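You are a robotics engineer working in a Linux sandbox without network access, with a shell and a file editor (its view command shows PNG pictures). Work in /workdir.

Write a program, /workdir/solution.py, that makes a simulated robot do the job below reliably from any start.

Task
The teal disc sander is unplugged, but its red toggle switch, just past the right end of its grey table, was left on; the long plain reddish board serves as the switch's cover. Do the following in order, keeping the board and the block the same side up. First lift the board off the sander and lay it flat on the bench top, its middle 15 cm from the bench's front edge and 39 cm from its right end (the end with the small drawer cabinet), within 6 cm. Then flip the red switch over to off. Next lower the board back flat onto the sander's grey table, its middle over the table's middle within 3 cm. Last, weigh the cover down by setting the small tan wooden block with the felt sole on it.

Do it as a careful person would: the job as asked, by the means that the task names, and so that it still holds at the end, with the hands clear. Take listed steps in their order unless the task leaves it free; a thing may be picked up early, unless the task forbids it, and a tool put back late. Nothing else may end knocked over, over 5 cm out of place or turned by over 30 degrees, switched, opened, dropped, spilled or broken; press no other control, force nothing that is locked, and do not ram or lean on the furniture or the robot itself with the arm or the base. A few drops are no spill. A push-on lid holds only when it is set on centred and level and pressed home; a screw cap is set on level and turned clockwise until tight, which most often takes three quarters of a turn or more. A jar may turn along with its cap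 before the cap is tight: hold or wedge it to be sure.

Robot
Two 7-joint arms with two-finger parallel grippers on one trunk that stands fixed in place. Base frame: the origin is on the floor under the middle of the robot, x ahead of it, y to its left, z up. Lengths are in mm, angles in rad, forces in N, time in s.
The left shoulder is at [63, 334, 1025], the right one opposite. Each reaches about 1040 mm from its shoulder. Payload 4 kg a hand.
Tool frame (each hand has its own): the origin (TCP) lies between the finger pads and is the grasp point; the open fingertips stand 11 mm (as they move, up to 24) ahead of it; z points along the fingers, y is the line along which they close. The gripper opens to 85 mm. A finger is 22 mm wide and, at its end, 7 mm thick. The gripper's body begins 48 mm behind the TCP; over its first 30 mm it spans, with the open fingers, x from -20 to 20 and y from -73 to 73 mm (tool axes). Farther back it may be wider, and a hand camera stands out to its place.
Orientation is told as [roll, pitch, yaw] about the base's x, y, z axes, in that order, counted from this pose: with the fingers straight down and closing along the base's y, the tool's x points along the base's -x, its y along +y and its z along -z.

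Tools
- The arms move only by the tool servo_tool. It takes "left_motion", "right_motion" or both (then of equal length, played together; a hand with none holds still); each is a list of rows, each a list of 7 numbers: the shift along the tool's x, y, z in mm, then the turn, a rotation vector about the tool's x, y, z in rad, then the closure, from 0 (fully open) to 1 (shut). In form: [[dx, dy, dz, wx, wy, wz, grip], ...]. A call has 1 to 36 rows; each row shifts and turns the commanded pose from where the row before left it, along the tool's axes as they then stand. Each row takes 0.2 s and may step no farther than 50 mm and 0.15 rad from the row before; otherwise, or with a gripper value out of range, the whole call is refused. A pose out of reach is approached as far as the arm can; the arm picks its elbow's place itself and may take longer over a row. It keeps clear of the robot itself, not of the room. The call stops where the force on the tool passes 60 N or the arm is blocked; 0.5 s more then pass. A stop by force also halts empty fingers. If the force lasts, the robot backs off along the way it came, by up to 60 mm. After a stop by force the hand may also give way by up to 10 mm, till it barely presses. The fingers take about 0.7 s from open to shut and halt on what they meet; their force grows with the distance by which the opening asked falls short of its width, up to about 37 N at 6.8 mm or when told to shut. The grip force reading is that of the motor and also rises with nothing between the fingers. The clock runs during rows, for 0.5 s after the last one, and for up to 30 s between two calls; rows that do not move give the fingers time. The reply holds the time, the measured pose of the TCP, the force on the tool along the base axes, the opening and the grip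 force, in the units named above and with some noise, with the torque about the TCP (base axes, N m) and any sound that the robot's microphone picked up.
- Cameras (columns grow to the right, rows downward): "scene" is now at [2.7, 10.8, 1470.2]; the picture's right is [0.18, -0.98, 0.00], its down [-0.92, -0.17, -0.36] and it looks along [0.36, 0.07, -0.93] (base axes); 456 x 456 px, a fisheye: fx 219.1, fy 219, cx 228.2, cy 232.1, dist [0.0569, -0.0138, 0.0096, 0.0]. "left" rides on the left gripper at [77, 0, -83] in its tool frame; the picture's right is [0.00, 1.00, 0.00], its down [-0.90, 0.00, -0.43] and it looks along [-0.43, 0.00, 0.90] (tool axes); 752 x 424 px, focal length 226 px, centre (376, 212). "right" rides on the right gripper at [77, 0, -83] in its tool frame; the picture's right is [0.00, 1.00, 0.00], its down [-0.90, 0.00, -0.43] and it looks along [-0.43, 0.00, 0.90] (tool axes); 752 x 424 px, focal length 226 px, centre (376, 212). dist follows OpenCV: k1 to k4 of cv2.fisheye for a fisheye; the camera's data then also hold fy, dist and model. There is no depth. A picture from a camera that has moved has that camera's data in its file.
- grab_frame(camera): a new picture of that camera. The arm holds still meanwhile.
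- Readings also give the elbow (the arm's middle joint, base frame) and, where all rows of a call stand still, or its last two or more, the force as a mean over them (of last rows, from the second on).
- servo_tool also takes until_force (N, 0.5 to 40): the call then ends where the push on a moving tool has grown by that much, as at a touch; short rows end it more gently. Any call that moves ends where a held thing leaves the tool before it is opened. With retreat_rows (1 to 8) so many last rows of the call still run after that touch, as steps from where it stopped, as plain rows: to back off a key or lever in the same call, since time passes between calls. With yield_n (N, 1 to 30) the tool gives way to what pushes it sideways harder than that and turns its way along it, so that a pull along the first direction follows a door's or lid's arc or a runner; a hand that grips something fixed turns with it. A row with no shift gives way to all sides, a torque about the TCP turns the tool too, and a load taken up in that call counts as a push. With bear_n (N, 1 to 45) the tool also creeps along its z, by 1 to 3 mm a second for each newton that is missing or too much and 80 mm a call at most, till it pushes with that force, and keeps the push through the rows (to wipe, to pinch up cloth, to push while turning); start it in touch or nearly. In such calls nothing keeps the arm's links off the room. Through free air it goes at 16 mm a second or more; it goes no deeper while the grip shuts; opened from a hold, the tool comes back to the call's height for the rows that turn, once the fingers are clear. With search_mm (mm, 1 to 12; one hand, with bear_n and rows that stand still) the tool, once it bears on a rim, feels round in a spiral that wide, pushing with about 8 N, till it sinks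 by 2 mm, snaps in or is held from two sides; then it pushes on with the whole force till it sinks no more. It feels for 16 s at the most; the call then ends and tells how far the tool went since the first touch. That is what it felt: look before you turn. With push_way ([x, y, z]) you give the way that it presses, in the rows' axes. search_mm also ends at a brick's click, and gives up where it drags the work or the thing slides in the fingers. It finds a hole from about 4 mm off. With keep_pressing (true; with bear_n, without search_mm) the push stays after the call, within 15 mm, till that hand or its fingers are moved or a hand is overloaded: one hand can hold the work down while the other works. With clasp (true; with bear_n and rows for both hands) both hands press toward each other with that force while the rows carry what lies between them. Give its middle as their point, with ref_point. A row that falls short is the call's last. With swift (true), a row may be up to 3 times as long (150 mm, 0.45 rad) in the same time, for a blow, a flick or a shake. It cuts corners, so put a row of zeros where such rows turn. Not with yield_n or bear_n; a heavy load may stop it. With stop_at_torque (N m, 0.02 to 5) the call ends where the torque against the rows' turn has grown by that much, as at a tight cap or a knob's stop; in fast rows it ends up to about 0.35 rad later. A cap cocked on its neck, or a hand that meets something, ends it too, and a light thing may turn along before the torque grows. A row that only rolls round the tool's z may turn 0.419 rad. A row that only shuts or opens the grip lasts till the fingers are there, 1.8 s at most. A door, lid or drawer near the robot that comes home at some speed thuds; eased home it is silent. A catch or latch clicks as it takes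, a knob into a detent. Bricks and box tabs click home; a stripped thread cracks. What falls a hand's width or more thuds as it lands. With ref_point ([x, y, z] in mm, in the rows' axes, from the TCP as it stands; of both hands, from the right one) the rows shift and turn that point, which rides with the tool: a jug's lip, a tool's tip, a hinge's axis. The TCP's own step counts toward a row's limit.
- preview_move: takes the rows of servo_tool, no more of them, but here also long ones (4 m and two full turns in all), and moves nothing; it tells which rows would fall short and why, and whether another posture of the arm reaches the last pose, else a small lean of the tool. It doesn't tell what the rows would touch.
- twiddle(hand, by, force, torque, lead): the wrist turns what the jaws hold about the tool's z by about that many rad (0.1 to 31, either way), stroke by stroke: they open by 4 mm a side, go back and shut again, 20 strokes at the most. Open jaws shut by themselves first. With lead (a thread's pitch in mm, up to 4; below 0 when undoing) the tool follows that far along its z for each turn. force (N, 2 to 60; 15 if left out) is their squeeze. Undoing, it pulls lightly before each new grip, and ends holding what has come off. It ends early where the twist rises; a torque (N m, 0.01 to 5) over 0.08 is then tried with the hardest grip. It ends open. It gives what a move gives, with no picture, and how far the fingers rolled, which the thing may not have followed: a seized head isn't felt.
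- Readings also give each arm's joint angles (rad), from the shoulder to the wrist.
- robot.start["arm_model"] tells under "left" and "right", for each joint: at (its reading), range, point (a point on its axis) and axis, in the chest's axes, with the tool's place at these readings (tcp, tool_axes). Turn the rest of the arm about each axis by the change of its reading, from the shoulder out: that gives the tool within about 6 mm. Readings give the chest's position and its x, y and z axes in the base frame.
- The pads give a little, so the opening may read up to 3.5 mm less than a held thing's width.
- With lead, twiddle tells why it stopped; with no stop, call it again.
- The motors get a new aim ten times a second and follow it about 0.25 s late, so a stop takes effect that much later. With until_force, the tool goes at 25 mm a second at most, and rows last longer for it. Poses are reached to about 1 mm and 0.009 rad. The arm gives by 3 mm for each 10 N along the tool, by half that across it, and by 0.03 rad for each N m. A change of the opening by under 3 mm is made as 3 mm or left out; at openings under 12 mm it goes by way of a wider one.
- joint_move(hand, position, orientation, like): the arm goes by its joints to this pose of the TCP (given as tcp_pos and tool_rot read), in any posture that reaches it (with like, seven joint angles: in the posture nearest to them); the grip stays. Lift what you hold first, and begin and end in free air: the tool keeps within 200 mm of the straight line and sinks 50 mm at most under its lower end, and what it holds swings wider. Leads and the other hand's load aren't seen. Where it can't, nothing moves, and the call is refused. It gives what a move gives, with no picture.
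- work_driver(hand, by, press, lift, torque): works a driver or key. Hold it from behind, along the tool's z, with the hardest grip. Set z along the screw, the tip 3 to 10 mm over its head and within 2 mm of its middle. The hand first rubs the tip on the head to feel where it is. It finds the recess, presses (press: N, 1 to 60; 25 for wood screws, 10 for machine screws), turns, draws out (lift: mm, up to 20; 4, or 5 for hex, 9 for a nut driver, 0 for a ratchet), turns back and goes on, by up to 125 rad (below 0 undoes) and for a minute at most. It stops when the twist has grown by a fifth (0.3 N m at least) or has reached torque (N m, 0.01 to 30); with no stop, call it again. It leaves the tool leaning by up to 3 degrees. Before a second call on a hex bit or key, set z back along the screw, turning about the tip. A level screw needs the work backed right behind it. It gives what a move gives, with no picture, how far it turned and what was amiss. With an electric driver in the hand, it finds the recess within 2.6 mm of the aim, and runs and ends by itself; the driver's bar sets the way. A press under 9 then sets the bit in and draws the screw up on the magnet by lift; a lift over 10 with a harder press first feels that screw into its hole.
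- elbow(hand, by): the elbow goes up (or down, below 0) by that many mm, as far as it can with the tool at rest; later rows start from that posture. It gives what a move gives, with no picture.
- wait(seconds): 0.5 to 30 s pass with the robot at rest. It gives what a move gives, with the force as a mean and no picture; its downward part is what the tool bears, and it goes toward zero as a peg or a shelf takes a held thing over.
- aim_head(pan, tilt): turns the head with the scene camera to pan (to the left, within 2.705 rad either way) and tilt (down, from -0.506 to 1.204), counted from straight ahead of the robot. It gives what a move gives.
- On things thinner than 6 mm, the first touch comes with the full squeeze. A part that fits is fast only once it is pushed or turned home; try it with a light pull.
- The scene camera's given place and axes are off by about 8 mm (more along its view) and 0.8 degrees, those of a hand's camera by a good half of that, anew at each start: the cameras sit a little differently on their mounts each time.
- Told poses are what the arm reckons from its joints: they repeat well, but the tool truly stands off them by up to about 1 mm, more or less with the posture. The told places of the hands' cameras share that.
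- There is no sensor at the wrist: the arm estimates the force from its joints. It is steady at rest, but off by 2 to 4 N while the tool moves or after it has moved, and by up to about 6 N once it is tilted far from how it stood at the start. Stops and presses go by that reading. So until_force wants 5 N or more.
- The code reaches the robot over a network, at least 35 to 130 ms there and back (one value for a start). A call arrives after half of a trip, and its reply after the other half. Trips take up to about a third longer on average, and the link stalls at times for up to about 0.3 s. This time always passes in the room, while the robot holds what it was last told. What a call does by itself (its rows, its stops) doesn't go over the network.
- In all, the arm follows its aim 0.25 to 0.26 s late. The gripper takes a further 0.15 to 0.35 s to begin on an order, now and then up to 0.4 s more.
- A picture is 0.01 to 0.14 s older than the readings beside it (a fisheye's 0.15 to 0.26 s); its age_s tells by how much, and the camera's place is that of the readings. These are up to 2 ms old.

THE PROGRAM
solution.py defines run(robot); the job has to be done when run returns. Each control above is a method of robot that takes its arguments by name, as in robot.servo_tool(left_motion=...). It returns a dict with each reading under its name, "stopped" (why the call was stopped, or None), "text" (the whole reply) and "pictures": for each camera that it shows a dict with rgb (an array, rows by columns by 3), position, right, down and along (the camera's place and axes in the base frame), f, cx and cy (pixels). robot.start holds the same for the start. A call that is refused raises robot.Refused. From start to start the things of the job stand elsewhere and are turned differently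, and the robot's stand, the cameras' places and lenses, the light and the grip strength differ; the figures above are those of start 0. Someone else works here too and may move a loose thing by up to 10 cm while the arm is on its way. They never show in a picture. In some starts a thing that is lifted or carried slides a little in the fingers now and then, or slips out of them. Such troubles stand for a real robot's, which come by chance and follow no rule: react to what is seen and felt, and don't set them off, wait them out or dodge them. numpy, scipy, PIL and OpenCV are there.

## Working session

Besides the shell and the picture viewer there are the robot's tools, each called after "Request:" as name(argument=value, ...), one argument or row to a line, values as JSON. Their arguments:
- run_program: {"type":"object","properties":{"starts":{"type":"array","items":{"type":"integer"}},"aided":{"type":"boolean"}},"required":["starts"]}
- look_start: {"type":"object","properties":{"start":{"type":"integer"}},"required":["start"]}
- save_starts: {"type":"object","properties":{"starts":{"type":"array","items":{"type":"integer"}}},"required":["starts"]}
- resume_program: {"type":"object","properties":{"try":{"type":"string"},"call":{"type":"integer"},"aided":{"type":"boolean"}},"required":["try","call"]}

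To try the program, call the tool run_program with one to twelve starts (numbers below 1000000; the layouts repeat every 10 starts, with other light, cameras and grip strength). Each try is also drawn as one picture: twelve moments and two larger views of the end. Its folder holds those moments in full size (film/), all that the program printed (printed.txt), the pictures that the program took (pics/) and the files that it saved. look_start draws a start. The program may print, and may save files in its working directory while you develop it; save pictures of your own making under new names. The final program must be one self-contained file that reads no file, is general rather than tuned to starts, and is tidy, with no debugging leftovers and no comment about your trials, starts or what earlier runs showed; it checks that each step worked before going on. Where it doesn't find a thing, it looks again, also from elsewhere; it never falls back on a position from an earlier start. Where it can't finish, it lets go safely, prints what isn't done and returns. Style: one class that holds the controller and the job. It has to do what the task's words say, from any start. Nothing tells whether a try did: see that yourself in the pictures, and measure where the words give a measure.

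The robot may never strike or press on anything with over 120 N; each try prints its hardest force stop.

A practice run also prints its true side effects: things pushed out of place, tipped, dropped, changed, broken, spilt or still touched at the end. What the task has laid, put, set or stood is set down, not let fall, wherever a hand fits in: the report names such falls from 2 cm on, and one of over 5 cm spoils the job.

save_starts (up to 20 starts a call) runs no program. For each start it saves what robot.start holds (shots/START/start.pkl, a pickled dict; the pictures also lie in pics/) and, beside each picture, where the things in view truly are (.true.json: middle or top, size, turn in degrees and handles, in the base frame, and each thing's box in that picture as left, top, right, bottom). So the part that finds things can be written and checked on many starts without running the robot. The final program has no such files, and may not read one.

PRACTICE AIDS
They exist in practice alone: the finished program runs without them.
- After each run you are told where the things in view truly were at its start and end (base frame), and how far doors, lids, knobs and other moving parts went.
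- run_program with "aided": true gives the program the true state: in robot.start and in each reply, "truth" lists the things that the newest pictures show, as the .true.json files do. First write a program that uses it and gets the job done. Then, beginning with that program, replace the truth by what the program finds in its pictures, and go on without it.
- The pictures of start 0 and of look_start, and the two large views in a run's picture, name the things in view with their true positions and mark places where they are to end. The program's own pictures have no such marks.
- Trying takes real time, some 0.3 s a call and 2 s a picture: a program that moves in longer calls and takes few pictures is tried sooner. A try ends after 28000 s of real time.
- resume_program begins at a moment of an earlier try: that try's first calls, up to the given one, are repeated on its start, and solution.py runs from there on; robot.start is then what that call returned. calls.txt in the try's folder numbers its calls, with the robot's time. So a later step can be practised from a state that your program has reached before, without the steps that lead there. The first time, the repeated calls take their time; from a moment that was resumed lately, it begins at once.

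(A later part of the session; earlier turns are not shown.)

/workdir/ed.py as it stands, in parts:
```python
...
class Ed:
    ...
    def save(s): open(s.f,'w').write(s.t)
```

Request:
run_program(
  starts=[140,141,142,143,144,145,146,147,148,149],
)

```text
start 140: the program ran to its end; ended at 387 s after 161 calls; force stops 0; side effects: none; picture: runs/029_start140/film.png
truly, at the start (base frame, mm): plain mahogany board middle [558.0, -53.0, 1016.0], turned 0.0 degrees; sander table top [590.0, -50.0, 1010.0], turned 0.0 degrees; felt polishing block middle [744.0, 300.0, 894.0], turned -60.0 degrees; sanding disc middle [654.0, -50.0, 1015.0], turned to 0.0 degrees (shut 0.0, open 360.0); wax tin middle [580.0, 204.0, 895.0], turned -90.0 degrees
truly, at the end (base frame, mm): plain mahogany board middle [589.0, -54.0, 1016.0], turned 0.0 degrees; sander switch middle [608.0, -172.0, 966.0], turned to -24.0 degrees (shut -24.0, open 24.0); sander table top [590.0, -50.0, 1010.0], turned 0.0 degrees; felt polishing block middle [588.0, -55.0, 1036.0], turned -68.0 degrees; wood offcut middle [520.0, -620.0, 891.0], turned -82.0 degrees; wood offcut middle [533.0, -576.0, 891.0], turned -122.0 degrees
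truly, parts that move: sanding disc turns from 0 (shut) to 360 (open) degrees: 0 at the start, 0 to 0 on the way, 0 at the end; sander switch turns from -24 (shut) to 24 (open) degrees: 24 at the start, -24 to 24 on the way, -24 at the end; top second small parts cabinet drawer slides from 0 (shut) to 125 (open) mm: 0 at the start, 0 to 0 on the way, 0 at the end; right side bench drawer slides from 0 (shut) to 385 (open) mm: 0 at the start, 0 to 0 on the way, 0 at the end; top left small parts cabinet drawer slides from 0 (shut) to 125 (open) mm: 0 at the start, 0 to 0 on the way, 0 at the end; middle left small parts cabinet drawer slides from 0 (shut) to 125 (open) mm: 0 at the start, 0 to 0 on the way, 0 at the end; bottom left small parts cabinet drawer slides from 0 (shut) to 125 (open) mm: 0 at the start, 0 to 0 on the way, 0 at the end; middle second small parts cabinet drawer slides from 0 (shut) to 125 (open) mm: 0 at the start, 0 to 0 on the way, 0 at the end
The job is done.

start 141: the program ran to its end; ended at 413 s after 156 calls; force stops 0; side effects: none; picture: runs/029_start141/film.png
truly, at the start (base frame, mm): plain mahogany board middle [326.0, -544.0, 1016.0], turned -45.0 degrees; side bench top top [472.0, -571.0, 880.0], turned -135.0 degrees; sander table top [311.0, -523.0, 1010.0], turned -45.0 degrees; felt polishing block middle [655.0, -279.0, 894.0], turned 134.0 degrees; sanding disc middle [357.0, -569.0, 1015.0], turned to 0.0 degrees (shut 0.0, open 360.0); wax tin middle [489.0, -331.0, 895.0], turned -135.0 degrees; oil pot middle [680.0, -182.0, 910.0], turned -45.0 degrees; mixing cup middle [772.0, -91.0, 910.0], turned -45.0 degrees
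truly, at the end (base frame, mm): plain mahogany board middle [307.0, -524.0, 1016.0], turned -45.0 degrees; sander table top [311.0, -523.0, 1010.0], turned -45.0 degrees; felt polishing block middle [307.0, -525.0, 1036.0], turned 68.0 degrees; sanding disc middle [357.0, -569.0, 1015.0], turned to 0.0 degrees (shut 0.0, open 360.0)
truly, parts that move: sanding disc turns from 0 (shut) to 360 (open) degrees: 0 at the start, 0 to 0 on the way, 0 at the end; right side bench drawer slides from 0 (shut) to 385 (open) mm: 0 at the start, 0 to 0 on the way, 0 at the end; top left small parts cabinet drawer slides from 0 (shut) to 125 (open) mm: 0 at the start, 0 to 0 on the way, 0 at the end; middle left small parts cabinet drawer slides from 0 (shut) to 125 (open) mm: 0 at the start, 0 to 0 on the way, 0 at the end; bottom left small parts cabinet drawer slides from 0 (shut) to 125 (open) mm: 0 at the start, 0 to 0 on the way, 0 at the end; middle second small parts cabinet drawer slides from 0 (shut) to 125 (open) mm: 0 at the start, 0 to 0 on the way, 0 at the end; bottom second small parts cabinet drawer slides from 0 (shut) to 125 (open) mm: 0 at the start, 0 to 0 on the way, 0 at the end; bottom third small parts cabinet drawer slides from 0 (shut) to 125 (open) mm: 0 at the start, 0 to 0 on the way, 0 at the end
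The job is done.

start 142: the program ran to its end; ended at 397 s after 159 calls; force stops 0; side effects: none; picture: runs/029_start142/film.png
truly, at the start (base frame, mm): plain mahogany board middle [359.0, -495.0, 1016.0], turned -45.0 degrees; sander table top [347.0, -488.0, 1010.0], turned -45.0 degrees; felt polishing block middle [462.0, -184.0, 894.0], turned -178.0 degrees; sanding disc middle [392.0, -533.0, 1015.0], turned to 0.0 degrees (shut 0.0, open 360.0); wax tin middle [531.0, -289.0, 895.0], turned -135.0 degrees
truly, at the end (base frame, mm): plain mahogany board middle [345.0, -488.0, 1016.0], turned -45.0 degrees; sander table top [347.0, -488.0, 1010.0], turned -45.0 degrees; felt polishing block middle [344.0, -489.0, 1036.0], turned 158.0 degrees; sanding disc middle [392.0, -533.0, 1015.0], turned to 0.0 degrees (shut 0.0, open 360.0)
truly, parts that move: sanding disc turns from 0 (shut) to 360 (open) degrees: 0 at the start, 0 to 0 on the way, 0 at the end; right side bench drawer slides from 0 (shut) to 385 (open) mm: 0 at the start, 0 to 0 on the way, 0 at the end; top left small parts cabinet drawer slides from 0 (shut) to 125 (open) mm: 0 at the start, 0 to 0 on the way, 0 at the end; middle left small parts cabinet drawer slides from 0 (shut) to 125 (open) mm: 0 at the start, 0 to 0 on the way, 0 at the end; bottom left small parts cabinet drawer slides from 0 (shut) to 125 (open) mm: 0 at the start, 0 to 0 on the way, 0 at the end; middle second small parts cabinet drawer slides from 0 (shut) to 125 (open) mm: 0 at the start, 0 to 0 on the way, 0 at the end; sander switch turns from -24 (shut) to 24 (open) degrees: 24 at the start, -24 to 24 on the way, -24 at the end; bottom second small parts cabinet drawer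 slides from 0 (shut) to 125 (open) mm: 0 at the start, 0 to 0 on the way, 0 at the end
The job is done.

start 143: the program ran to its end; ended at 393 s after 164 calls; force stops 0; side effects: none; picture: runs/029_start143/film.png
truly, at the start (base frame, mm): plain mahogany board middle [471.0, 331.0, 1016.0], turned 45.0 degrees; side bench top top [536.0, 508.0, 880.0], turned -45.0 degrees; sander table top [488.0, 346.0, 1010.0], turned 45.0 degrees; felt polishing block middle [193.0, 605.0, 894.0], turned -36.0 degrees; sanding disc middle [534.0, 392.0, 1015.0], turned to 0.0 degrees (shut 0.0, open 360.0); wax tin middle [308.0, 512.0, 895.0], turned -45.0 degrees; disc sander cord middle [613.0, 667.0, 911.0]; oil pot middle [160.0, 703.0, 910.0], turned 45.0 degrees; disc sander plug middle [538.0, 750.0, 901.0], turned 45.0 degrees
truly, at the end (base frame, mm): plain mahogany board middle [488.0, 343.0, 1016.0], turned 45.0 degrees; side bench top top [536.0, 508.0, 880.0], turned -45.0 degrees; sander table top [488.0, 346.0, 1010.0], turned 45.0 degrees; felt polishing block middle [487.0, 343.0, 1036.0], turned -113.0 degrees; wax tin middle [308.0, 512.0, 895.0], turned -45.0 degrees; sanding disc middle [534.0, 392.0, 1015.0], turned to 0.0 degrees (shut 0.0, open 360.0)
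truly, parts that move: sanding disc turns from 0 (shut) to 360 (open) degrees: 0 at the start, 0 to 0 on the way, 0 at the end; sander switch turns from -24 (shut) to 24 (open) degrees: 24 at the start, -24 to 24 on the way, -24 at the end; right side bench drawer slides from 0 (shut) to 385 (open) mm: 0 at the start, 0 to 0 on the way, 0 at the end; top left small parts cabinet drawer slides from 0 (shut) to 125 (open) mm: 0 at the start, 0 to 0 on the way, 0 at the end; middle left small parts cabinet drawer slides from 0 (shut) to 125 (open) mm: 0 at the start, 0 to 0 on the way, 0 at the end; top second small parts cabinet drawer slides from 0 (shut) to 125 (open) mm: 0 at the start, 0 to 0 on the way, 0 at the end; middle second small parts cabinet drawer slides from 0 (shut) to 125 (open) mm: 0 at the start, 0 to 0 on the way, 0 at the end; bottom left small parts cabinet drawer slides from 0 (shut) to 125 (open) mm: 0 at the start, 0 to 0 on the way, 0 at the end
Trying again: the board is not where it was
The job is done.

start 144: the program ran to its end; ended at 373 s after 154 calls; force stops 0; side effects: none; picture: runs/029_start144/film.png
truly, at the start (base frame, mm): plain mahogany board middle [660.0, -49.0, 1016.0], turned 0.0 degrees; side bench top top [788.0, 30.0, 880.0], turned -90.0 degrees; sander switch middle [682.0, -172.0, 966.0], turned to 24.0 degrees (shut -24.0, open 24.0); sander table top [640.0, -50.0, 1010.0], turned 0.0 degrees; felt polishing block middle [678.0, 368.0, 894.0], turned -175.0 degrees; sanding disc middle [704.0, -50.0, 1015.0], turned to 0.0 degrees (shut 0.0, open 360.0); wax tin middle [630.0, 225.0, 895.0], turned -90.0 degrees
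truly, at the end (base frame, mm): plain mahogany board middle [636.0, -55.0, 1016.0], turned 0.0 degrees; sander switch middle [658.0, -172.0, 966.0], turned to -24.0 degrees (shut -24.0, open 24.0); sander table top [640.0, -50.0, 1010.0], turned 0.0 degrees; felt polishing block middle [637.0, -56.0, 1036.0], turned 90.0 degrees
truly, parts that move: sander switch turns from -24 (shut) to 24 (open) degrees: 24 at the start, -24 to 24 on the way, -24 at the end; sanding disc turns from 0 (shut) to 360 (open) degrees: 0 at the start, 0 to 0 on the way, 0 at the end; right side bench drawer slides from 0 (shut) to 385 (open) mm: 0 at the start, 0 to 0 on the way, 0 at the end; top second small parts cabinet drawer slides from 0 (shut) to 125 (open) mm: 0 at the start, 0 to 0 on the way, 0 at the end; top left small parts cabinet drawer slides from 0 (shut) to 125 (open) mm: 0 at the start, 0 to 0 on the way, 0 at the end; top third small parts cabinet drawer slides from 0 (shut) to 125 (open) mm: 0 at the start, 0 to 0 on the way, 0 at the end; middle left small parts cabinet drawer slides from 0 (shut) to 125 (open) mm: 0 at the start, 0 to 0 on the way, 0 at the end; bottom left small parts cabinet drawer slides from 0 (shut) to 125 (open) mm: 0 at the start, 0 to 0 on the way, 0 at the end
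The job is done.

start 145: the program ran to its end; ended at 398 s after 175 calls; force stops 0; side effects: none; picture: runs/029_start145/film.png
truly, at the start (base frame, mm): plain mahogany board middle [596.0, -4.0, 1016.0], turned 0.0 degrees; sander switch middle [632.0, -122.0, 966.0], turned to 24.0 degrees (shut -24.0, open 24.0); sander table top [590.0, 0.0, 1010.0], turned 0.0 degrees; felt polishing block middle [705.0, 306.0, 894.0], turned 34.0 degrees; sanding disc middle [654.0, 0.0, 1015.0], turned to 0.0 degrees (shut 0.0, open 360.0); wax tin middle [580.0, 274.0, 895.0], turned -90.0 degrees
truly, at the end (base frame, mm): plain mahogany board middle [587.0, -2.0, 1016.0], turned 0.0 degrees; side bench top top [738.0, 80.0, 880.0], turned -90.0 degrees; sander switch middle [608.0, -122.0, 966.0], turned to -24.0 degrees (shut -24.0, open 24.0); sander table top [590.0, 0.0, 1010.0], turned 0.0 degrees; felt polishing block middle [589.0, -3.0, 1036.0], turned 22.0 degrees; wood offcut middle [520.0, -570.0, 891.0], turned -82.0 degrees; wood offcut middle [533.0, -526.0, 891.0], turned -122.0 degrees
truly, parts that move: sander switch turns from -24 (shut) to 24 (open) degrees: 24 at the start, -24 to 24 on the way, -24 at the end; sanding disc turns from 0 (shut) to 360 (open) degrees: 0 at the start, 0 to 0 on the way, 0 at the end; top second small parts cabinet drawer slides from 0 (shut) to 125 (open) mm: 0 at the start, 0 to 0 on the way, 0 at the end; top left small parts cabinet drawer slides from 0 (shut) to 125 (open) mm: 0 at the start, 0 to 0 on the way, 0 at the end; right side bench drawer slides from 0 (shut) to 385 (open) mm: 0 at the start, 0 to 0 on the way, 0 at the end; middle second small parts cabinet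 drawer slides from 0 (shut) to 125 (open) mm: 0 at the start, 0 to 0 on the way, 0 at the end; middle left small parts cabinet drawer slides from 0 (shut) to 125 (open) mm: 0 at the start, 0 to 0 on the way, 0 at the end; bottom left small parts cabinet drawer slides from 0 (shut) to 125 (open) mm: 0 at the start, 0 to 0 on the way, 0 at the end
Trying again: the block is not where it was
The job is done.

start 146: the program ran to its end; ended at 452 s after 183 calls; force stops 0; side effects: none; picture: runs/029_start146/film.png
truly, at the start (base frame, mm): plain mahogany board middle [496.0, 349.0, 1016.0], turned 45.0 degrees; side bench top top [536.0, 508.0, 880.0], turned -45.0 degrees; sander switch middle [604.0, 290.0, 966.0], turned to 24.0 degrees (shut -24.0, open 24.0); sander table top [488.0, 346.0, 1010.0], turned 45.0 degrees; felt polishing block middle [384.0, 675.0, 894.0], turned -103.0 degrees; sanding disc middle [534.0, 392.0, 1015.0], turned to 0.0 degrees (shut 0.0, open 360.0); wax tin middle [289.0, 532.0, 895.0], turned -45.0 degrees
truly, at the end (base frame, mm): plain mahogany board middle [485.0, 341.0, 1016.0], turned 44.0 degrees; side bench top top [536.0, 508.0, 880.0], turned -45.0 degrees; sander table top [488.0, 346.0, 1010.0], turned 45.0 degrees; felt polishing block middle [485.0, 340.0, 1036.0], turned -113.0 degrees; wax tin middle [289.0, 532.0, 895.0], turned -45.0 degrees; sanding disc middle [534.0, 392.0, 1015.0], turned to 0.0 degrees (shut 0.0, open 360.0)
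truly, parts that move: sander switch turns from -24 (shut) to 24 (open) degrees: 24 at the start, -24 to 24 on the way, -24 at the end; sanding disc turns from 0 (shut) to 360 (open) degrees: 0 at the start, 0 to 0 on the way, 0 at the end; right side bench drawer slides from 0 (shut) to 385 (open) mm: 0 at the start, 0 to 0 on the way, 0 at the end; top left small parts cabinet drawer slides from 0 (shut) to 125 (open) mm: 0 at the start, 0 to 0 on the way, 0 at the end; middle left small parts cabinet drawer slides from 0 (shut) to 125 (open) mm: 0 at the start, 0 to 0 on the way, 0 at the end; top second small parts cabinet drawer slides from 0 (shut) to 125 (open) mm: 0 at the start, 0 to 0 on the way, 0 at the end; middle second small parts cabinet drawer slides from 0 (shut) to 125 (open) mm: 0 at the start, 0 to 0 on the way, 0 at the end; bottom left small parts cabinet drawer slides from 0 (shut) to 125 (open) mm: 0 at the start, 0 to 0 on the way, 0 at the end
Trying again: the block is not where it was
The job is done.

start 147: the program ran to its end; ended at 403 s after 163 calls; force stops 0; side effects: none; picture: runs/029_start147/film.png
truly, at the start (base frame, mm): plain mahogany board middle [668.0, -50.0, 1016.0], turned 0.0 degrees; side bench top top [788.0, 30.0, 880.0], turned -90.0 degrees; sander switch middle [682.0, -172.0, 966.0], turned to 24.0 degrees (shut -24.0, open 24.0); sander table top [640.0, -50.0, 1010.0], turned 0.0 degrees; felt polishing block middle [518.0, 386.0, 894.0], turned -58.0 degrees; wax tin middle [591.0, 260.0, 895.0], turned -90.0 degrees; sanding disc middle [704.0, -50.0, 1015.0], turned to 0.0 degrees (shut 0.0, open 360.0)
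truly, at the end (base frame, mm): plain mahogany board middle [636.0, -51.0, 1016.0], turned 1.0 degrees; sander switch middle [658.0, -172.0, 966.0], turned to -24.0 degrees (shut -24.0, open 24.0); sander table top [640.0, -50.0, 1010.0], turned 0.0 degrees; felt polishing block middle [633.0, -50.0, 1036.0], turned -89.0 degrees
truly, parts that move: sander switch turns from -24 (shut) to 24 (open) degrees: 24 at the start, -24 to 24 on the way, -24 at the end; sanding disc turns from 0 (shut) to 360 (open) degrees: 0 at the start, 0 to 0 on the way, 0 at the end; top second small parts cabinet drawer slides from 0 (shut) to 125 (open) mm: 0 at the start, 0 to 0 on the way, 0 at the end; right side bench drawer slides from 0 (shut) to 385 (open) mm: 0 at the start, 0 to 0 on the way, 0 at the end; top left small parts cabinet drawer slides from 0 (shut) to 125 (open) mm: 0 at the start, 0 to 0 on the way, 0 at the end; middle second small parts cabinet drawer slides from 0 (shut) to 125 (open) mm: 0 at the start, 0 to 0 on the way, 0 at the end; water sprayer trigger turns from 0 (shut) to 20 (open) degrees: -0 at the start, -0 to -0 on the way, -0 at the end; left side bench drawer slides from 0 (shut) to 385 (open) mm: 0 at the start, 0 to 0 on the way, 0 at the end
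The job is done.

start 148: the program ran to its end; ended at 384 s after 160 calls; force stops 0; side effects: none; picture: runs/029_start148/film.png
truly, at the start (base frame, mm): plain mahogany board middle [332.0, -541.0, 1016.0], turned -45.0 degrees; side bench top top [473.0, -571.0, 880.0], turned -135.0 degrees; sander table top [311.0, -523.0, 1010.0], turned -45.0 degrees; felt polishing block middle [719.0, -400.0, 894.0], turned -123.0 degrees; sanding disc middle [357.0, -569.0, 1015.0], turned to 0.0 degrees (shut 0.0, open 360.0); wax tin middle [492.0, -329.0, 895.0], turned -135.0 degrees; oil pot middle [682.0, -180.0, 910.0], turned -45.0 degrees
truly, at the end (base frame, mm): plain mahogany board middle [305.0, -526.0, 1016.0], turned -46.0 degrees; sander table top [311.0, -523.0, 1010.0], turned -45.0 degrees; felt polishing block middle [304.0, -525.0, 1036.0], turned -158.0 degrees; sanding disc middle [357.0, -569.0, 1015.0], turned to 0.0 degrees (shut 0.0, open 360.0)
truly, parts that move: sanding disc turns from 0 (shut) to 360 (open) degrees: 0 at the start, 0 to 0 on the way, 0 at the end; right side bench drawer slides from 0 (shut) to 385 (open) mm: 0 at the start, 0 to 0 on the way, 0 at the end; bottom left small parts cabinet drawer slides from 0 (shut) to 125 (open) mm: 0 at the start, 0 to 0 on the way, 0 at the end; sander switch turns from -24 (shut) to 24 (open) degrees: 24 at the start, -24 to 24 on the way, -24 at the end; bottom second small parts cabinet drawer slides from 0 (shut) to 125 (open) mm: 0 at the start, 0 to 0 on the way, 0 at the end; middle left small parts cabinet drawer slides from 0 (shut) to 125 (open) mm: 0 at the start, 0 to 0 on the way, 0 at the end; top left small parts cabinet drawer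 slides from 0 (shut) to 125 (open) mm: 0 at the start, 0 to 0 on the way, 0 at the end; middle second small parts cabinet drawer slides from 0 (shut) to 125 (open) mm: 0 at the start, 0 to 0 on the way, 0 at the end
The job is done.

start 149: the program ran to its end; ended at 398 s after 171 calls; force stops 0; side effects: none; picture: runs/029_start149/film.png
truly, at the start (base frame, mm): plain mahogany board middle [668.0, -102.0, 1016.0], turned 0.0 degrees; side bench top top [788.0, -20.0, 880.0], turned -90.0 degrees; sander switch middle [682.0, -222.0, 966.0], turned to 24.0 degrees (shut -24.0, open 24.0); sander table top [640.0, -100.0, 1010.0], turned 0.0 degrees; felt polishing block middle [725.0, 181.0, 894.0], turned 58.0 degrees; wax tin middle [630.0, 138.0, 895.0], turned -90.0 degrees; sanding disc middle [704.0, -100.0, 1015.0], turned to 0.0 degrees (shut 0.0, open 360.0)
truly, at the end (base frame, mm): plain mahogany board middle [634.0, -102.0, 1016.0], turned -179.0 degrees; sander switch middle [658.0, -222.0, 966.0], turned to -24.0 degrees (shut -24.0, open 24.0); sander table top [640.0, -100.0, 1010.0], turned 0.0 degrees; felt polishing block middle [633.0, -102.0, 1036.0], turned 68.0 degrees
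truly, parts that move: sander switch turns from -24 (shut) to 24 (open) degrees: 24 at the start, -24 to 24 on the way, -24 at the end; sanding disc turns from 0 (shut) to 360 (open) degrees: 0 at the start, 0 to 0 on the way, 0 at the end; right side bench drawer slides from 0 (shut) to 385 (open) mm: 0 at the start, 0 to 0 on the way, 0 at the end; top left small parts cabinet drawer slides from 0 (shut) to 125 (open) mm: 0 at the start, 0 to 0 on the way, 0 at the end; middle left small parts cabinet drawer slides from 0 (shut) to 125 (open) mm: 0 at the start, 0 to 0 on the way, 0 at the end; top second small parts cabinet drawer slides from 0 (shut) to 125 (open) mm: 0 at the start, 0 to 0 on the way, 0 at the end; bottom left small parts cabinet drawer slides from 0 (shut) to 125 (open) mm: 0 at the start, 0 to 0 on the way, 0 at the end; middle second small parts cabinet drawer slides from 0 (shut) to 125 (open) mm: 0 at the start, 0 to 0 on the way, 0 at the end
Trying again: the board has moved
The job is done.
```

```bash
cd /workdir && export OMP_NUM_THREADS=1 OPENBLAS_NUM_THREADS=1 && python judge.py 029 | cut -c1-110
```

```text
029_start140 aside(call:mm off) 62:8 67:6 70:11 84:10 88:8 93:6 | knob 17:on 19:on 22:on 27:on 70:on
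029_start141 aside(call:mm off) 63:6 68:6 72:4 86:3 89:6 95:6 | knob 68:on 72:on 86:off 95:off
029_start142 aside(call:mm off) 62:2 67:4 72:0 86:0 90:2 95:4 | knob 67:on 72:on 86:off 95:off
029_start143 aside(call:mm off) 63:31 68:36 73:26 87:25 89:31 94:36 | knob 14:on 17:on 19:on 22:on 68:on
029_start144 aside(call:mm off) 60:32 65:32 67:34 82:34 86:33 91:31 | knob 67:on 82:off
029_start145 aside(call:mm off) 59:2 64:8 66:7 81:7 85:1 90:8 | knob 66:on 81:off
029_start146 aside(call:mm off) 62:26 67:26 72:26 86:25 88:26 93:25 | knob 17:on 19:on 67:on 72:on 86:off
029_start147 aside(call:mm off) 75:7 80:11 82:8 96:9 100:7 105:10 | knob 62:on 82:on 96:off
029_start148 aside(call:mm off) 64:10 69:4 74:7 88:8 91:10 97:3 | knob 69:on 74:on 88:off 97:off
029_start149 aside(call:mm off) 60:6 65:2 68:4 82:5 86:6 91:2 | knob 68:on 82:off
```

Request:
run_program(
  starts=[150,151,152,153,154,155,156,157,158,159],
)

```text
start 150: the program ran to its end; ended at 414 s after 183 calls; force stops 0; side effects: none; picture: runs/030_start150/film.png
truly, at the start (base frame, mm): plain mahogany board middle [558.0, -53.0, 1016.0], turned 0.0 degrees; sander table top [590.0, -50.0, 1010.0], turned 0.0 degrees; felt polishing block middle [744.0, 300.0, 894.0], turned -60.0 degrees; sanding disc middle [654.0, -50.0, 1015.0], turned to 0.0 degrees (shut 0.0, open 360.0); wax tin middle [580.0, 204.0, 895.0], turned -90.0 degrees
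truly, at the end (base frame, mm): plain mahogany board middle [587.0, -53.0, 1016.0], turned 0.0 degrees; sander switch middle [608.0, -172.0, 966.0], turned to -24.0 degrees (shut -24.0, open 24.0); sander table top [590.0, -50.0, 1010.0], turned 0.0 degrees; felt polishing block middle [585.0, -53.0, 1036.0], turned -68.0 degrees; wood offcut middle [520.0, -620.0, 891.0], turned -82.0 degrees; wood offcut middle [533.0, -576.0, 891.0], turned -122.0 degrees
truly, parts that move: sanding disc turns from 0 (shut) to 360 (open) degrees: 0 at the start, 0 to 0 on the way, 0 at the end; sander switch turns from -24 (shut) to 24 (open) degrees: 24 at the start, -24 to 24 on the way, -24 at the end; top second small parts cabinet drawer slides from 0 (shut) to 125 (open) mm: 0 at the start, 0 to 0 on the way, 0 at the end; top left small parts cabinet drawer slides from 0 (shut) to 125 (open) mm: 0 at the start, 0 to 0 on the way, 0 at the end; middle second small parts cabinet drawer slides from 0 (shut) to 125 (open) mm: 0 at the start, 0 to 0 on the way, 0 at the end; right side bench drawer slides from 0 (shut) to 385 (open) mm: 0 at the start, 0 to 0 on the way, 0 at the end; middle left small parts cabinet drawer slides from 0 (shut) to 125 (open) mm: 0 at the start, 0 to 0 on the way, 0 at the end; bottom left small parts cabinet drawer slides from 0 (shut) to 125 (open) mm: 0 at the start, 0 to 0 on the way, 0 at the end
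Trying again: the right arm was stopped: stopped in row 1 (right hand): the held thing left the tool; the commanded pose is now the measured one
The job is done.

start 151: the program ran to its end; ended at 473 s after 179 calls; force stops 0; side effects: none; picture: runs/030_start151/film.png
truly, at the start (base frame, mm): plain mahogany board middle [326.0, -544.0, 1016.0], turned -45.0 degrees; side bench top top [473.0, -571.0, 880.0], turned -135.0 degrees; sander table top [311.0, -523.0, 1010.0], turned -45.0 degrees; felt polishing block middle [656.0, -279.0, 894.0], turned 134.0 degrees; sanding disc middle [357.0, -569.0, 1015.0], turned to 0.0 degrees (shut 0.0, open 360.0); wax tin middle [489.0, -331.0, 895.0], turned -135.0 degrees; oil pot middle [680.0, -182.0, 910.0], turned -45.0 degrees; mixing cup middle [772.0, -90.0, 910.0], turned -45.0 degrees
truly, at the end (base frame, mm): plain mahogany board middle [308.0, -524.0, 1016.0], turned -45.0 degrees; sander table top [311.0, -523.0, 1010.0], turned -45.0 degrees; felt polishing block middle [309.0, -524.0, 1036.0], turned 135.0 degrees; sanding disc middle [357.0, -569.0, 1015.0], turned to 0.0 degrees (shut 0.0, open 360.0)
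truly, parts that move: sanding disc turns from 0 (shut) to 360 (open) degrees: 0 at the start, 0 to 0 on the way, 0 at the end; right side bench drawer slides from 0 (shut) to 385 (open) mm: 0 at the start, 0 to 0 on the way, 0 at the end; top left small parts cabinet drawer slides from 0 (shut) to 125 (open) mm: 0 at the start, 0 to 0 on the way, 0 at the end; middle left small parts cabinet drawer slides from 0 (shut) to 125 (open) mm: 0 at the start, 0 to 0 on the way, 0 at the end; bottom left small parts cabinet drawer slides from 0 (shut) to 125 (open) mm: 0 at the start, 0 to 0 on the way, 0 at the end; top second small parts cabinet drawer slides from 0 (shut) to 125 (open) mm: 0 at the start, 0 to 0 on the way, 0 at the end; middle second small parts cabinet drawer slides from 0 (shut) to 125 (open) mm: 0 at the start, 0 to 0 on the way, 0 at the end; bottom second small parts cabinet drawer slides from 0 (shut) to 125 (open) mm: 0 at the start, 0 to 0 on the way, 0 at the end
Trying again: the block is not where it was
The job is done.

start 152: the program ran to its end; ended at 446 s after 178 calls; force stops 0; side effects: none; picture: runs/030_start152/film.png
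truly, at the start (base frame, mm): plain mahogany board middle [359.0, -495.0, 1016.0], turned -45.0 degrees; sander table top [347.0, -488.0, 1010.0], turned -45.0 degrees; felt polishing block middle [462.0, -184.0, 894.0], turned -178.0 degrees; sanding disc middle [392.0, -533.0, 1015.0], turned to 0.0 degrees (shut 0.0, open 360.0); wax tin middle [531.0, -289.0, 895.0], turned -135.0 degrees; disc sander cord middle [667.0, -612.0, 911.0]
truly, at the end (base frame, mm): plain mahogany board middle [341.0, -488.0, 1016.0], turned -44.0 degrees; sander table top [347.0, -488.0, 1010.0], turned -45.0 degrees; felt polishing block middle [338.0, -488.0, 1036.0], turned 158.0 degrees; sanding disc middle [392.0, -533.0, 1015.0], turned to 0.0 degrees (shut 0.0, open 360.0)
truly, parts that move: sanding disc turns from 0 (shut) to 360 (open) degrees: 0 at the start, 0 to 0 on the way, 0 at the end; right side bench drawer slides from 0 (shut) to 385 (open) mm: 0 at the start, 0 to 0 on the way, 0 at the end; top left small parts cabinet drawer slides from 0 (shut) to 125 (open) mm: 0 at the start, 0 to 0 on the way, 0 at the end; middle left small parts cabinet drawer slides from 0 (shut) to 125 (open) mm: 0 at the start, 0 to 0 on the way, 0 at the end; bottom left small parts cabinet drawer slides from 0 (shut) to 125 (open) mm: 0 at the start, 0 to 0 on the way, 0 at the end; middle second small parts cabinet drawer slides from 0 (shut) to 125 (open) mm: 0 at the start, 0 to 0 on the way, 0 at the end; sander switch turns from -24 (shut) to 24 (open) degrees: 24 at the start, -24 to 24 on the way, -24 at the end; bottom second small parts cabinet drawer slides from 0 (shut) to 125 (open) mm: 0 at the start, 0 to 0 on the way, 0 at the end
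Trying again: the board is not where it was
The job is done.

start 153: the program ran to its end; ended at 501 s after 203 calls; force stops 0; side effects: none; picture: runs/030_start153/film.png
truly, at the start (base frame, mm): plain mahogany board middle [471.0, 331.0, 1016.0], turned 45.0 degrees; side bench top top [536.0, 508.0, 880.0], turned -45.0 degrees; sander table top [488.0, 346.0, 1010.0], turned 45.0 degrees; felt polishing block middle [193.0, 605.0, 894.0], turned -36.0 degrees; sanding disc middle [534.0, 392.0, 1015.0], turned to 0.0 degrees (shut 0.0, open 360.0); wax tin middle [308.0, 512.0, 895.0], turned -45.0 degrees
truly, at the end (base frame, mm): plain mahogany board middle [485.0, 344.0, 1016.0], turned 45.0 degrees; side bench top top [536.0, 508.0, 880.0], turned -45.0 degrees; sander table top [488.0, 346.0, 1010.0], turned 45.0 degrees; felt polishing block middle [485.0, 344.0, 1036.0], turned 22.0 degrees; wax tin middle [309.0, 511.0, 895.0], turned -45.0 degrees; sanding disc middle [534.0, 392.0, 1015.0], turned to 0.0 degrees (shut 0.0, open 360.0)
truly, parts that move: sanding disc turns from 0 (shut) to 360 (open) degrees: 0 at the start, 0 to 0 on the way, 0 at the end; sander switch turns from -24 (shut) to 24 (open) degrees: 24 at the start, -24 to 24 on the way, -24 at the end; right side bench drawer slides from 0 (shut) to 385 (open) mm: 0 at the start, 0 to 0 on the way, 0 at the end; top left small parts cabinet drawer slides from 0 (shut) to 125 (open) mm: 0 at the start, 0 to 0 on the way, 0 at the end; middle left small parts cabinet drawer slides from 0 (shut) to 125 (open) mm: 0 at the start, 0 to 0 on the way, 0 at the end; top second small parts cabinet drawer slides from 0 (shut) to 125 (open) mm: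 0 at the start, 0 to 0 on the way, 0 at the end; middle second small parts cabinet drawer slides from 0 (shut) to 125 (open) mm: 0 at the start, 0 to 0 on the way, 0 at the end; bottom left small parts cabinet drawer slides from 0 (shut) to 125 (open) mm: 0 at the start, 0 to 0 on the way, 0 at the end
Trying again: the board is not where it was
Trying again: the left arm was stopped: stopped in row 5 (left hand): the held thing left the tool; the commanded pose is now the measured one
The job is done.

start 154: the program ran to its end; ended at 365 s after 153 calls; force stops 0; side effects: none; picture: runs/030_start154/film.png
truly, at the start (base frame, mm): plain mahogany board middle [660.0, -49.0, 1016.0], turned 0.0 degrees; side bench top top [788.0, 30.0, 880.0], turned -90.0 degrees; sander switch middle [682.0, -172.0, 966.0], turned to 24.0 degrees (shut -24.0, open 24.0); sander table top [640.0, -50.0, 1010.0], turned 0.0 degrees; felt polishing block middle [678.0, 368.0, 894.0], turned -175.0 degrees; sanding disc middle [704.0, -50.0, 1015.0], turned to 0.0 degrees (shut 0.0, open 360.0); wax tin middle [630.0, 225.0, 895.0], turned -90.0 degrees
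truly, at the end (base frame, mm): plain mahogany board middle [636.0, -52.0, 1016.0], turned 0.0 degrees; sander switch middle [658.0, -172.0, 966.0], turned to -24.0 degrees (shut -24.0, open 24.0); sander table top [640.0, -50.0, 1010.0], turned 0.0 degrees; felt polishing block middle [637.0, -52.0, 1036.0], turned 90.0 degrees
truly, parts that move: sander switch turns from -24 (shut) to 24 (open) degrees: 24 at the start, -24 to 24 on the way, -24 at the end; sanding disc turns from 0 (shut) to 360 (open) degrees: 0 at the start, 0 to 0 on the way, 0 at the end; right side bench drawer slides from 0 (shut) to 385 (open) mm: 0 at the start, 0 to 0 on the way, 0 at the end; top second small parts cabinet drawer slides from 0 (shut) to 125 (open) mm: 0 at the start, 0 to 0 on the way, 0 at the end; top left small parts cabinet drawer slides from 0 (shut) to 125 (open) mm: 0 at the start, 0 to 0 on the way, 0 at the end; middle left small parts cabinet drawer slides from 0 (shut) to 125 (open) mm: 0 at the start, 0 to 0 on the way, 0 at the end; bottom left small parts cabinet drawer slides from 0 (shut) to 125 (open) mm: 0 at the start, 0 to 0 on the way, 0 at the end; middle second small parts cabinet drawer slides from 0 (shut) to 125 (open) mm: 0 at the start, 0 to 0 on the way, 0 at the end
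The job is done.

start 155: the program ran to its end; ended at 354 s after 161 calls; force stops 0; side effects: none; picture: runs/030_start155/film.png
truly, at the start (base frame, mm): plain mahogany board middle [596.0, -4.0, 1016.0], turned 0.0 degrees; sander switch middle [632.0, -122.0, 966.0], turned to 24.0 degrees (shut -24.0, open 24.0); sander table top [590.0, 0.0, 1010.0], turned 0.0 degrees; felt polishing block middle [705.0, 306.0, 894.0], turned 34.0 degrees; sanding disc middle [654.0, 0.0, 1015.0], turned to 0.0 degrees (shut 0.0, open 360.0); wax tin middle [580.0, 274.0, 895.0], turned -90.0 degrees
truly, at the end (base frame, mm): plain mahogany board middle [586.0, -2.0, 1016.0], turned 0.0 degrees; side bench top top [738.0, 80.0, 880.0], turned -90.0 degrees; sander switch middle [608.0, -122.0, 966.0], turned to -24.0 degrees (shut -24.0, open 24.0); sander table top [590.0, 0.0, 1010.0], turned 0.0 degrees; felt polishing block middle [586.0, -4.0, 1036.0], turned 22.0 degrees; wood offcut middle [520.0, -570.0, 891.0], turned -82.0 degrees; wood offcut middle [533.0, -526.0, 891.0], turned -122.0 degrees
truly, parts that move: sander switch turns from -24 (shut) to 24 (open) degrees: 24 at the start, -24 to 24 on the way, -24 at the end; sanding disc turns from 0 (shut) to 360 (open) degrees: 0 at the start, 0 to 0 on the way, 0 at the end; top second small parts cabinet drawer slides from 0 (shut) to 125 (open) mm: 0 at the start, 0 to 0 on the way, 0 at the end; top third small parts cabinet drawer slides from 0 (shut) to 125 (open) mm: 0 at the start, 0 to 0 on the way, 0 at the end; top left small parts cabinet drawer slides from 0 (shut) to 125 (open) mm: 0 at the start, 0 to 0 on the way, 0 at the end; right side bench drawer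 slides from 0 (shut) to 385 (open) mm: 0 at the start, 0 to 0 on the way, 0 at the end; middle second small parts cabinet drawer slides from 0 (shut) to 125 (open) mm: 0 at the start, 0 to 0 on the way, 0 at the end; middle left small parts cabinet drawer slides from 0 (shut) to 125 (open) mm: 0 at the start, 0 to 0 on the way, 0 at the end
The job is done.

start 156: the program ran to its end; ended at 391 s after 156 calls; force stops 0; side effects: none; picture: runs/030_start156/film.png
truly, at the start (base frame, mm): plain mahogany board middle [496.0, 349.0, 1016.0], turned 45.0 degrees; side bench top top [536.0, 508.0, 880.0], turned -45.0 degrees; sander switch middle [604.0, 290.0, 966.0], turned to 24.0 degrees (shut -24.0, open 24.0); sander table top [488.0, 346.0, 1010.0], turned 45.0 degrees; felt polishing block middle [384.0, 675.0, 894.0], turned -103.0 degrees; sanding disc middle [534.0, 392.0, 1015.0], turned to 0.0 degrees (shut 0.0, open 360.0); wax tin middle [289.0, 532.0, 895.0], turned -45.0 degrees
truly, at the end (base frame, mm): plain mahogany board middle [487.0, 343.0, 1016.0], turned 45.0 degrees; side bench top top [536.0, 508.0, 880.0], turned -45.0 degrees; sander table top [488.0, 346.0, 1010.0], turned 45.0 degrees; felt polishing block middle [488.0, 344.0, 1036.0], turned -135.0 degrees; wax tin middle [289.0, 532.0, 895.0], turned -45.0 degrees; sanding disc middle [534.0, 392.0, 1015.0], turned to 0.0 degrees (shut 0.0, open 360.0)
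truly, parts that move: sander switch turns from -24 (shut) to 24 (open) degrees: 24 at the start, -24 to 24 on the way, -24 at the end; sanding disc turns from 0 (shut) to 360 (open) degrees: 0 at the start, 0 to 0 on the way, 0 at the end; right side bench drawer slides from 0 (shut) to 385 (open) mm: 0 at the start, 0 to 0 on the way, 0 at the end; top left small parts cabinet drawer slides from 0 (shut) to 125 (open) mm: 0 at the start, 0 to 0 on the way, 0 at the end; middle left small parts cabinet drawer slides from 0 (shut) to 125 (open) mm: 0 at the start, 0 to 0 on the way, 0 at the end; top second small parts cabinet drawer slides from 0 (shut) to 125 (open) mm: 0 at the start, 0 to 0 on the way, 0 at the end; middle second small parts cabinet drawer slides from 0 (shut) to 125 (open) mm: 0 at the start, 0 to 0 on the way, 0 at the end; bottom left small parts cabinet drawer slides from 0 (shut) to 125 (open) mm: 0 at the start, 0 to 0 on the way, 0 at the end
The job is done.

start 157: the program ran to its end; ended at 380 s after 161 calls; force stops 0; side effects: none; picture: runs/030_start157/film.png
truly, at the start (base frame, mm): plain mahogany board middle [668.0, -50.0, 1016.0], turned 0.0 degrees; side bench top top [788.0, 30.0, 880.0], turned -90.0 degrees; sander switch middle [682.0, -172.0, 966.0], turned to 24.0 degrees (shut -24.0, open 24.0); sander table top [640.0, -50.0, 1010.0], turned 0.0 degrees; felt polishing block middle [518.0, 386.0, 894.0], turned -58.0 degrees; sanding disc middle [704.0, -50.0, 1015.0], turned to 0.0 degrees (shut 0.0, open 360.0); wax tin middle [591.0, 260.0, 895.0], turned -90.0 degrees
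truly, at the end (base frame, mm): plain mahogany board middle [637.0, -55.0, 1016.0], turned 0.0 degrees; sander switch middle [658.0, -172.0, 966.0], turned to -24.0 degrees (shut -24.0, open 24.0); sander table top [640.0, -50.0, 1010.0], turned 0.0 degrees; felt polishing block middle [634.0, -57.0, 1036.0], turned -23.0 degrees
truly, parts that move: sander switch turns from -24 (shut) to 24 (open) degrees: 24 at the start, -24 to 24 on the way, -24 at the end; sanding disc turns from 0 (shut) to 360 (open) degrees: 0 at the start, 0 to 0 on the way, 0 at the end; top second small parts cabinet drawer slides from 0 (shut) to 125 (open) mm: 0 at the start, 0 to 0 on the way, 0 at the end; right side bench drawer slides from 0 (shut) to 385 (open) mm: 0 at the start, 0 to 0 on the way, 0 at the end; top left small parts cabinet drawer slides from 0 (shut) to 125 (open) mm: 0 at the start, 0 to 0 on the way, 0 at the end; middle second small parts cabinet drawer slides from 0 (shut) to 125 (open) mm: 0 at the start, 0 to 0 on the way, 0 at the end; middle left small parts cabinet drawer slides from 0 (shut) to 125 (open) mm: 0 at the start, 0 to 0 on the way, 0 at the end; bottom left small parts cabinet drawer slides from 0 (shut) to 125 (open) mm: 0 at the start, 0 to 0 on the way, 0 at the end
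The job is done.

start 158: the program ran to its end; ended at 393 s after 157 calls; force stops 0; side effects: none; picture: runs/030_start158/film.png
truly, at the start (base frame, mm): plain mahogany board middle [332.0, -541.0, 1016.0], turned -45.0 degrees; side bench top top [472.0, -571.0, 880.0], turned -135.0 degrees; sander table top [311.0, -523.0, 1010.0], turned -45.0 degrees; felt polishing block middle [718.0, -400.0, 894.0], turned -123.0 degrees; sanding disc middle [357.0, -569.0, 1015.0], turned to 0.0 degrees (shut 0.0, open 360.0); wax tin middle [491.0, -329.0, 895.0], turned -135.0 degrees
truly, at the end (base frame, mm): plain mahogany board middle [307.0, -522.0, 1016.0], turned -44.0 degrees; sander table top [311.0, -523.0, 1010.0], turned -45.0 degrees; felt polishing block middle [307.0, -522.0, 1036.0], turned -157.0 degrees; sanding disc middle [357.0, -569.0, 1015.0], turned to 0.0 degrees (shut 0.0, open 360.0)
truly, parts that move: sanding disc turns from 0 (shut) to 360 (open) degrees: 0 at the start, 0 to 0 on the way, 0 at the end; right side bench drawer slides from 0 (shut) to 385 (open) mm: 0 at the start, 0 to 0 on the way, 0 at the end; top left small parts cabinet drawer slides from 0 (shut) to 125 (open) mm: 0 at the start, 0 to 0 on the way, 0 at the end; middle left small parts cabinet drawer slides from 0 (shut) to 125 (open) mm: 0 at the start, 0 to 0 on the way, 0 at the end; bottom left small parts cabinet drawer slides from 0 (shut) to 125 (open) mm: 0 at the start, 0 to 0 on the way, 0 at the end; middle second small parts cabinet drawer slides from 0 (shut) to 125 (open) mm: 0 at the start, 0 to 0 on the way, 0 at the end; bottom second small parts cabinet drawer slides from 0 (shut) to 125 (open) mm: 0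 at the start, 0 to 0 on the way, 0 at the end; sander switch turns from -24 (shut) to 24 (open) degrees: 24 at the start, -24 to 24 on the way, -24 at the end
The job is done.

start 159: the program ran to its end; ended at 401 s after 170 calls; force stops 0; side effects: none; picture: runs/030_start159/film.png
truly, at the start (base frame, mm): plain mahogany board middle [668.0, -102.0, 1016.0], turned 0.0 degrees; side bench top top [788.0, -20.0, 880.0], turned -90.0 degrees; sander switch middle [682.0, -222.0, 966.0], turned to 24.0 degrees (shut -24.0, open 24.0); sander table top [640.0, -100.0, 1010.0], turned 0.0 degrees; felt polishing block middle [725.0, 181.0, 894.0], turned 58.0 degrees; wax tin middle [630.0, 138.0, 895.0], turned -90.0 degrees; sanding disc middle [704.0, -100.0, 1015.0], turned to 0.0 degrees (shut 0.0, open 360.0)
truly, at the end (base frame, mm): plain mahogany board middle [638.0, -99.0, 1016.0], turned 180.0 degrees; sander switch middle [658.0, -222.0, 966.0], turned to -24.0 degrees (shut -24.0, open 24.0); sander table top [640.0, -100.0, 1010.0], turned 0.0 degrees; felt polishing block middle [641.0, -99.0, 1036.0], turned 0.0 degrees
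truly, parts that move: sander switch turns from -24 (shut) to 24 (open) degrees: 24 at the start, -24 to 24 on the way, -24 at the end; sanding disc turns from 0 (shut) to 360 (open) degrees: 0 at the start, 0 to 0 on the way, 0 at the end; right side bench drawer slides from 0 (shut) to 385 (open) mm: 0 at the start, 0 to 0 on the way, 0 at the end; top second small parts cabinet drawer slides from 0 (shut) to 125 (open) mm: 0 at the start, 0 to 0 on the way, 0 at the end; top left small parts cabinet drawer slides from 0 (shut) to 125 (open) mm: 0 at the start, 0 to 0 on the way, 0 at the end; top third small parts cabinet drawer slides from 0 (shut) to 125 (open) mm: 0 at the start, 0 to 0 on the way, 0 at the end; middle left small parts cabinet drawer slides from 0 (shut) to 125 (open) mm: 0 at the start, 0 to 0 on the way, 0 at the end; bottom left small parts cabinet drawer slides from 0 (shut) to 125 (open) mm: 0 at the start, 0 to 0 on the way, 0 at the end
Trying again: the board is not where it was
The job is done.
```

```bash
cd /workdir && export OMP_NUM_THREADS=1 OPENBLAS_NUM_THREADS=1 && cmp solution.py src.py && cmp solution.py runs/030_start159/solution.py && cmp solution.py runs/029_start140/solution.py && echo "solution.py is the tested file"; python judge.py 030 | cut -c1-105; python - <<'E'
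import glob, cv2, numpy as np
from PIL import Image
def tile(f,tag):
    a=cv2.resize(np.array(Image.open(f).convert('RGB'))[:300,176:576],(200,150),interpolation=cv2.INTER_AREA); cv2.putText(a,tag,(3,14),0,.45,(0,0,255),2); return a
I=[tile(sorted(glob.glob(r+'/pics/*.png'))[-1],r[-3:]) for r in sorted(glob.glob('runs/029*')+glob.glob('runs/030*'))]
Image.fromarray(np.vstack([np.hstack(I[i:i+5]) for i in range(0,20,5)])).save('a.png')
rows=[]
for r in ('runs/030_start150','runs/030_start153'):
    F=[f for f in sorted(glob.glob(r+'/pics/*.png')) if int(f.split('/')[-1][:3])>34]
    T=[cv2.resize(tile(f,r[-3:]+':'+f.split('/')[-1][:3]),(132,99),interpolation=cv2.INTER_AREA) for f in F]; T+=[T[0]*0]*(-len(T)%11); rows+=[np.hstack(T[i:i+11]) for i in range(0,len(T),11)]
Image.fromarray(np.vstack(rows)).save('b.png')
E
```

```text
solution.py is the tested file
030_start150 aside(call:mm off) 87:9 92:4 94:5 108:5 112:9 117:3 | knob 17:on 19:on 22:on 27:on 94:on
030_start151 aside(call:mm off) 63:1 68:6 73:5 87:5 90:1 96:6 | knob 68:on 73:on 87:off 96:off
030_start152 aside(call:mm off) 62:7 67:6 72:9 86:8 90:5 95:7 | knob 67:on 72:on 86:off 95:off 114:off
030_start153 aside(call:mm off) 61:15 66:12 71:12 85:12 87:15 92:12 | knob 14:on 17:on 19:on 22:on 24:on
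030_start154 aside(call:mm off) 61:33 66:29 68:28 83:28 87:34 92:28 | knob 68:on 83:off
030_start155 aside(call:mm off) 59:6 64:5 66:2 81:3 85:5 90:5 | knob 66:on 81:off
030_start156 aside(call:mm off) 61:31 66:33 71:30 85:30 87:31 92:33 | knob 17:on 19:on 66:on 71:on 85:off
030_start157 aside(call:mm off) 61:34 66:22 68:26 83:25 87:34 92:22 | knob 68:on 83:off
030_start158 aside(call:mm off) 63:7 68:5 73:5 87:5 90:7 96:5 | knob 68:on 73:on 87:off 96:off
030_start159 aside(call:mm off) 59:12 64:4 67:4 81:4 85:12 90:5 | knob 67:on 81:off
```

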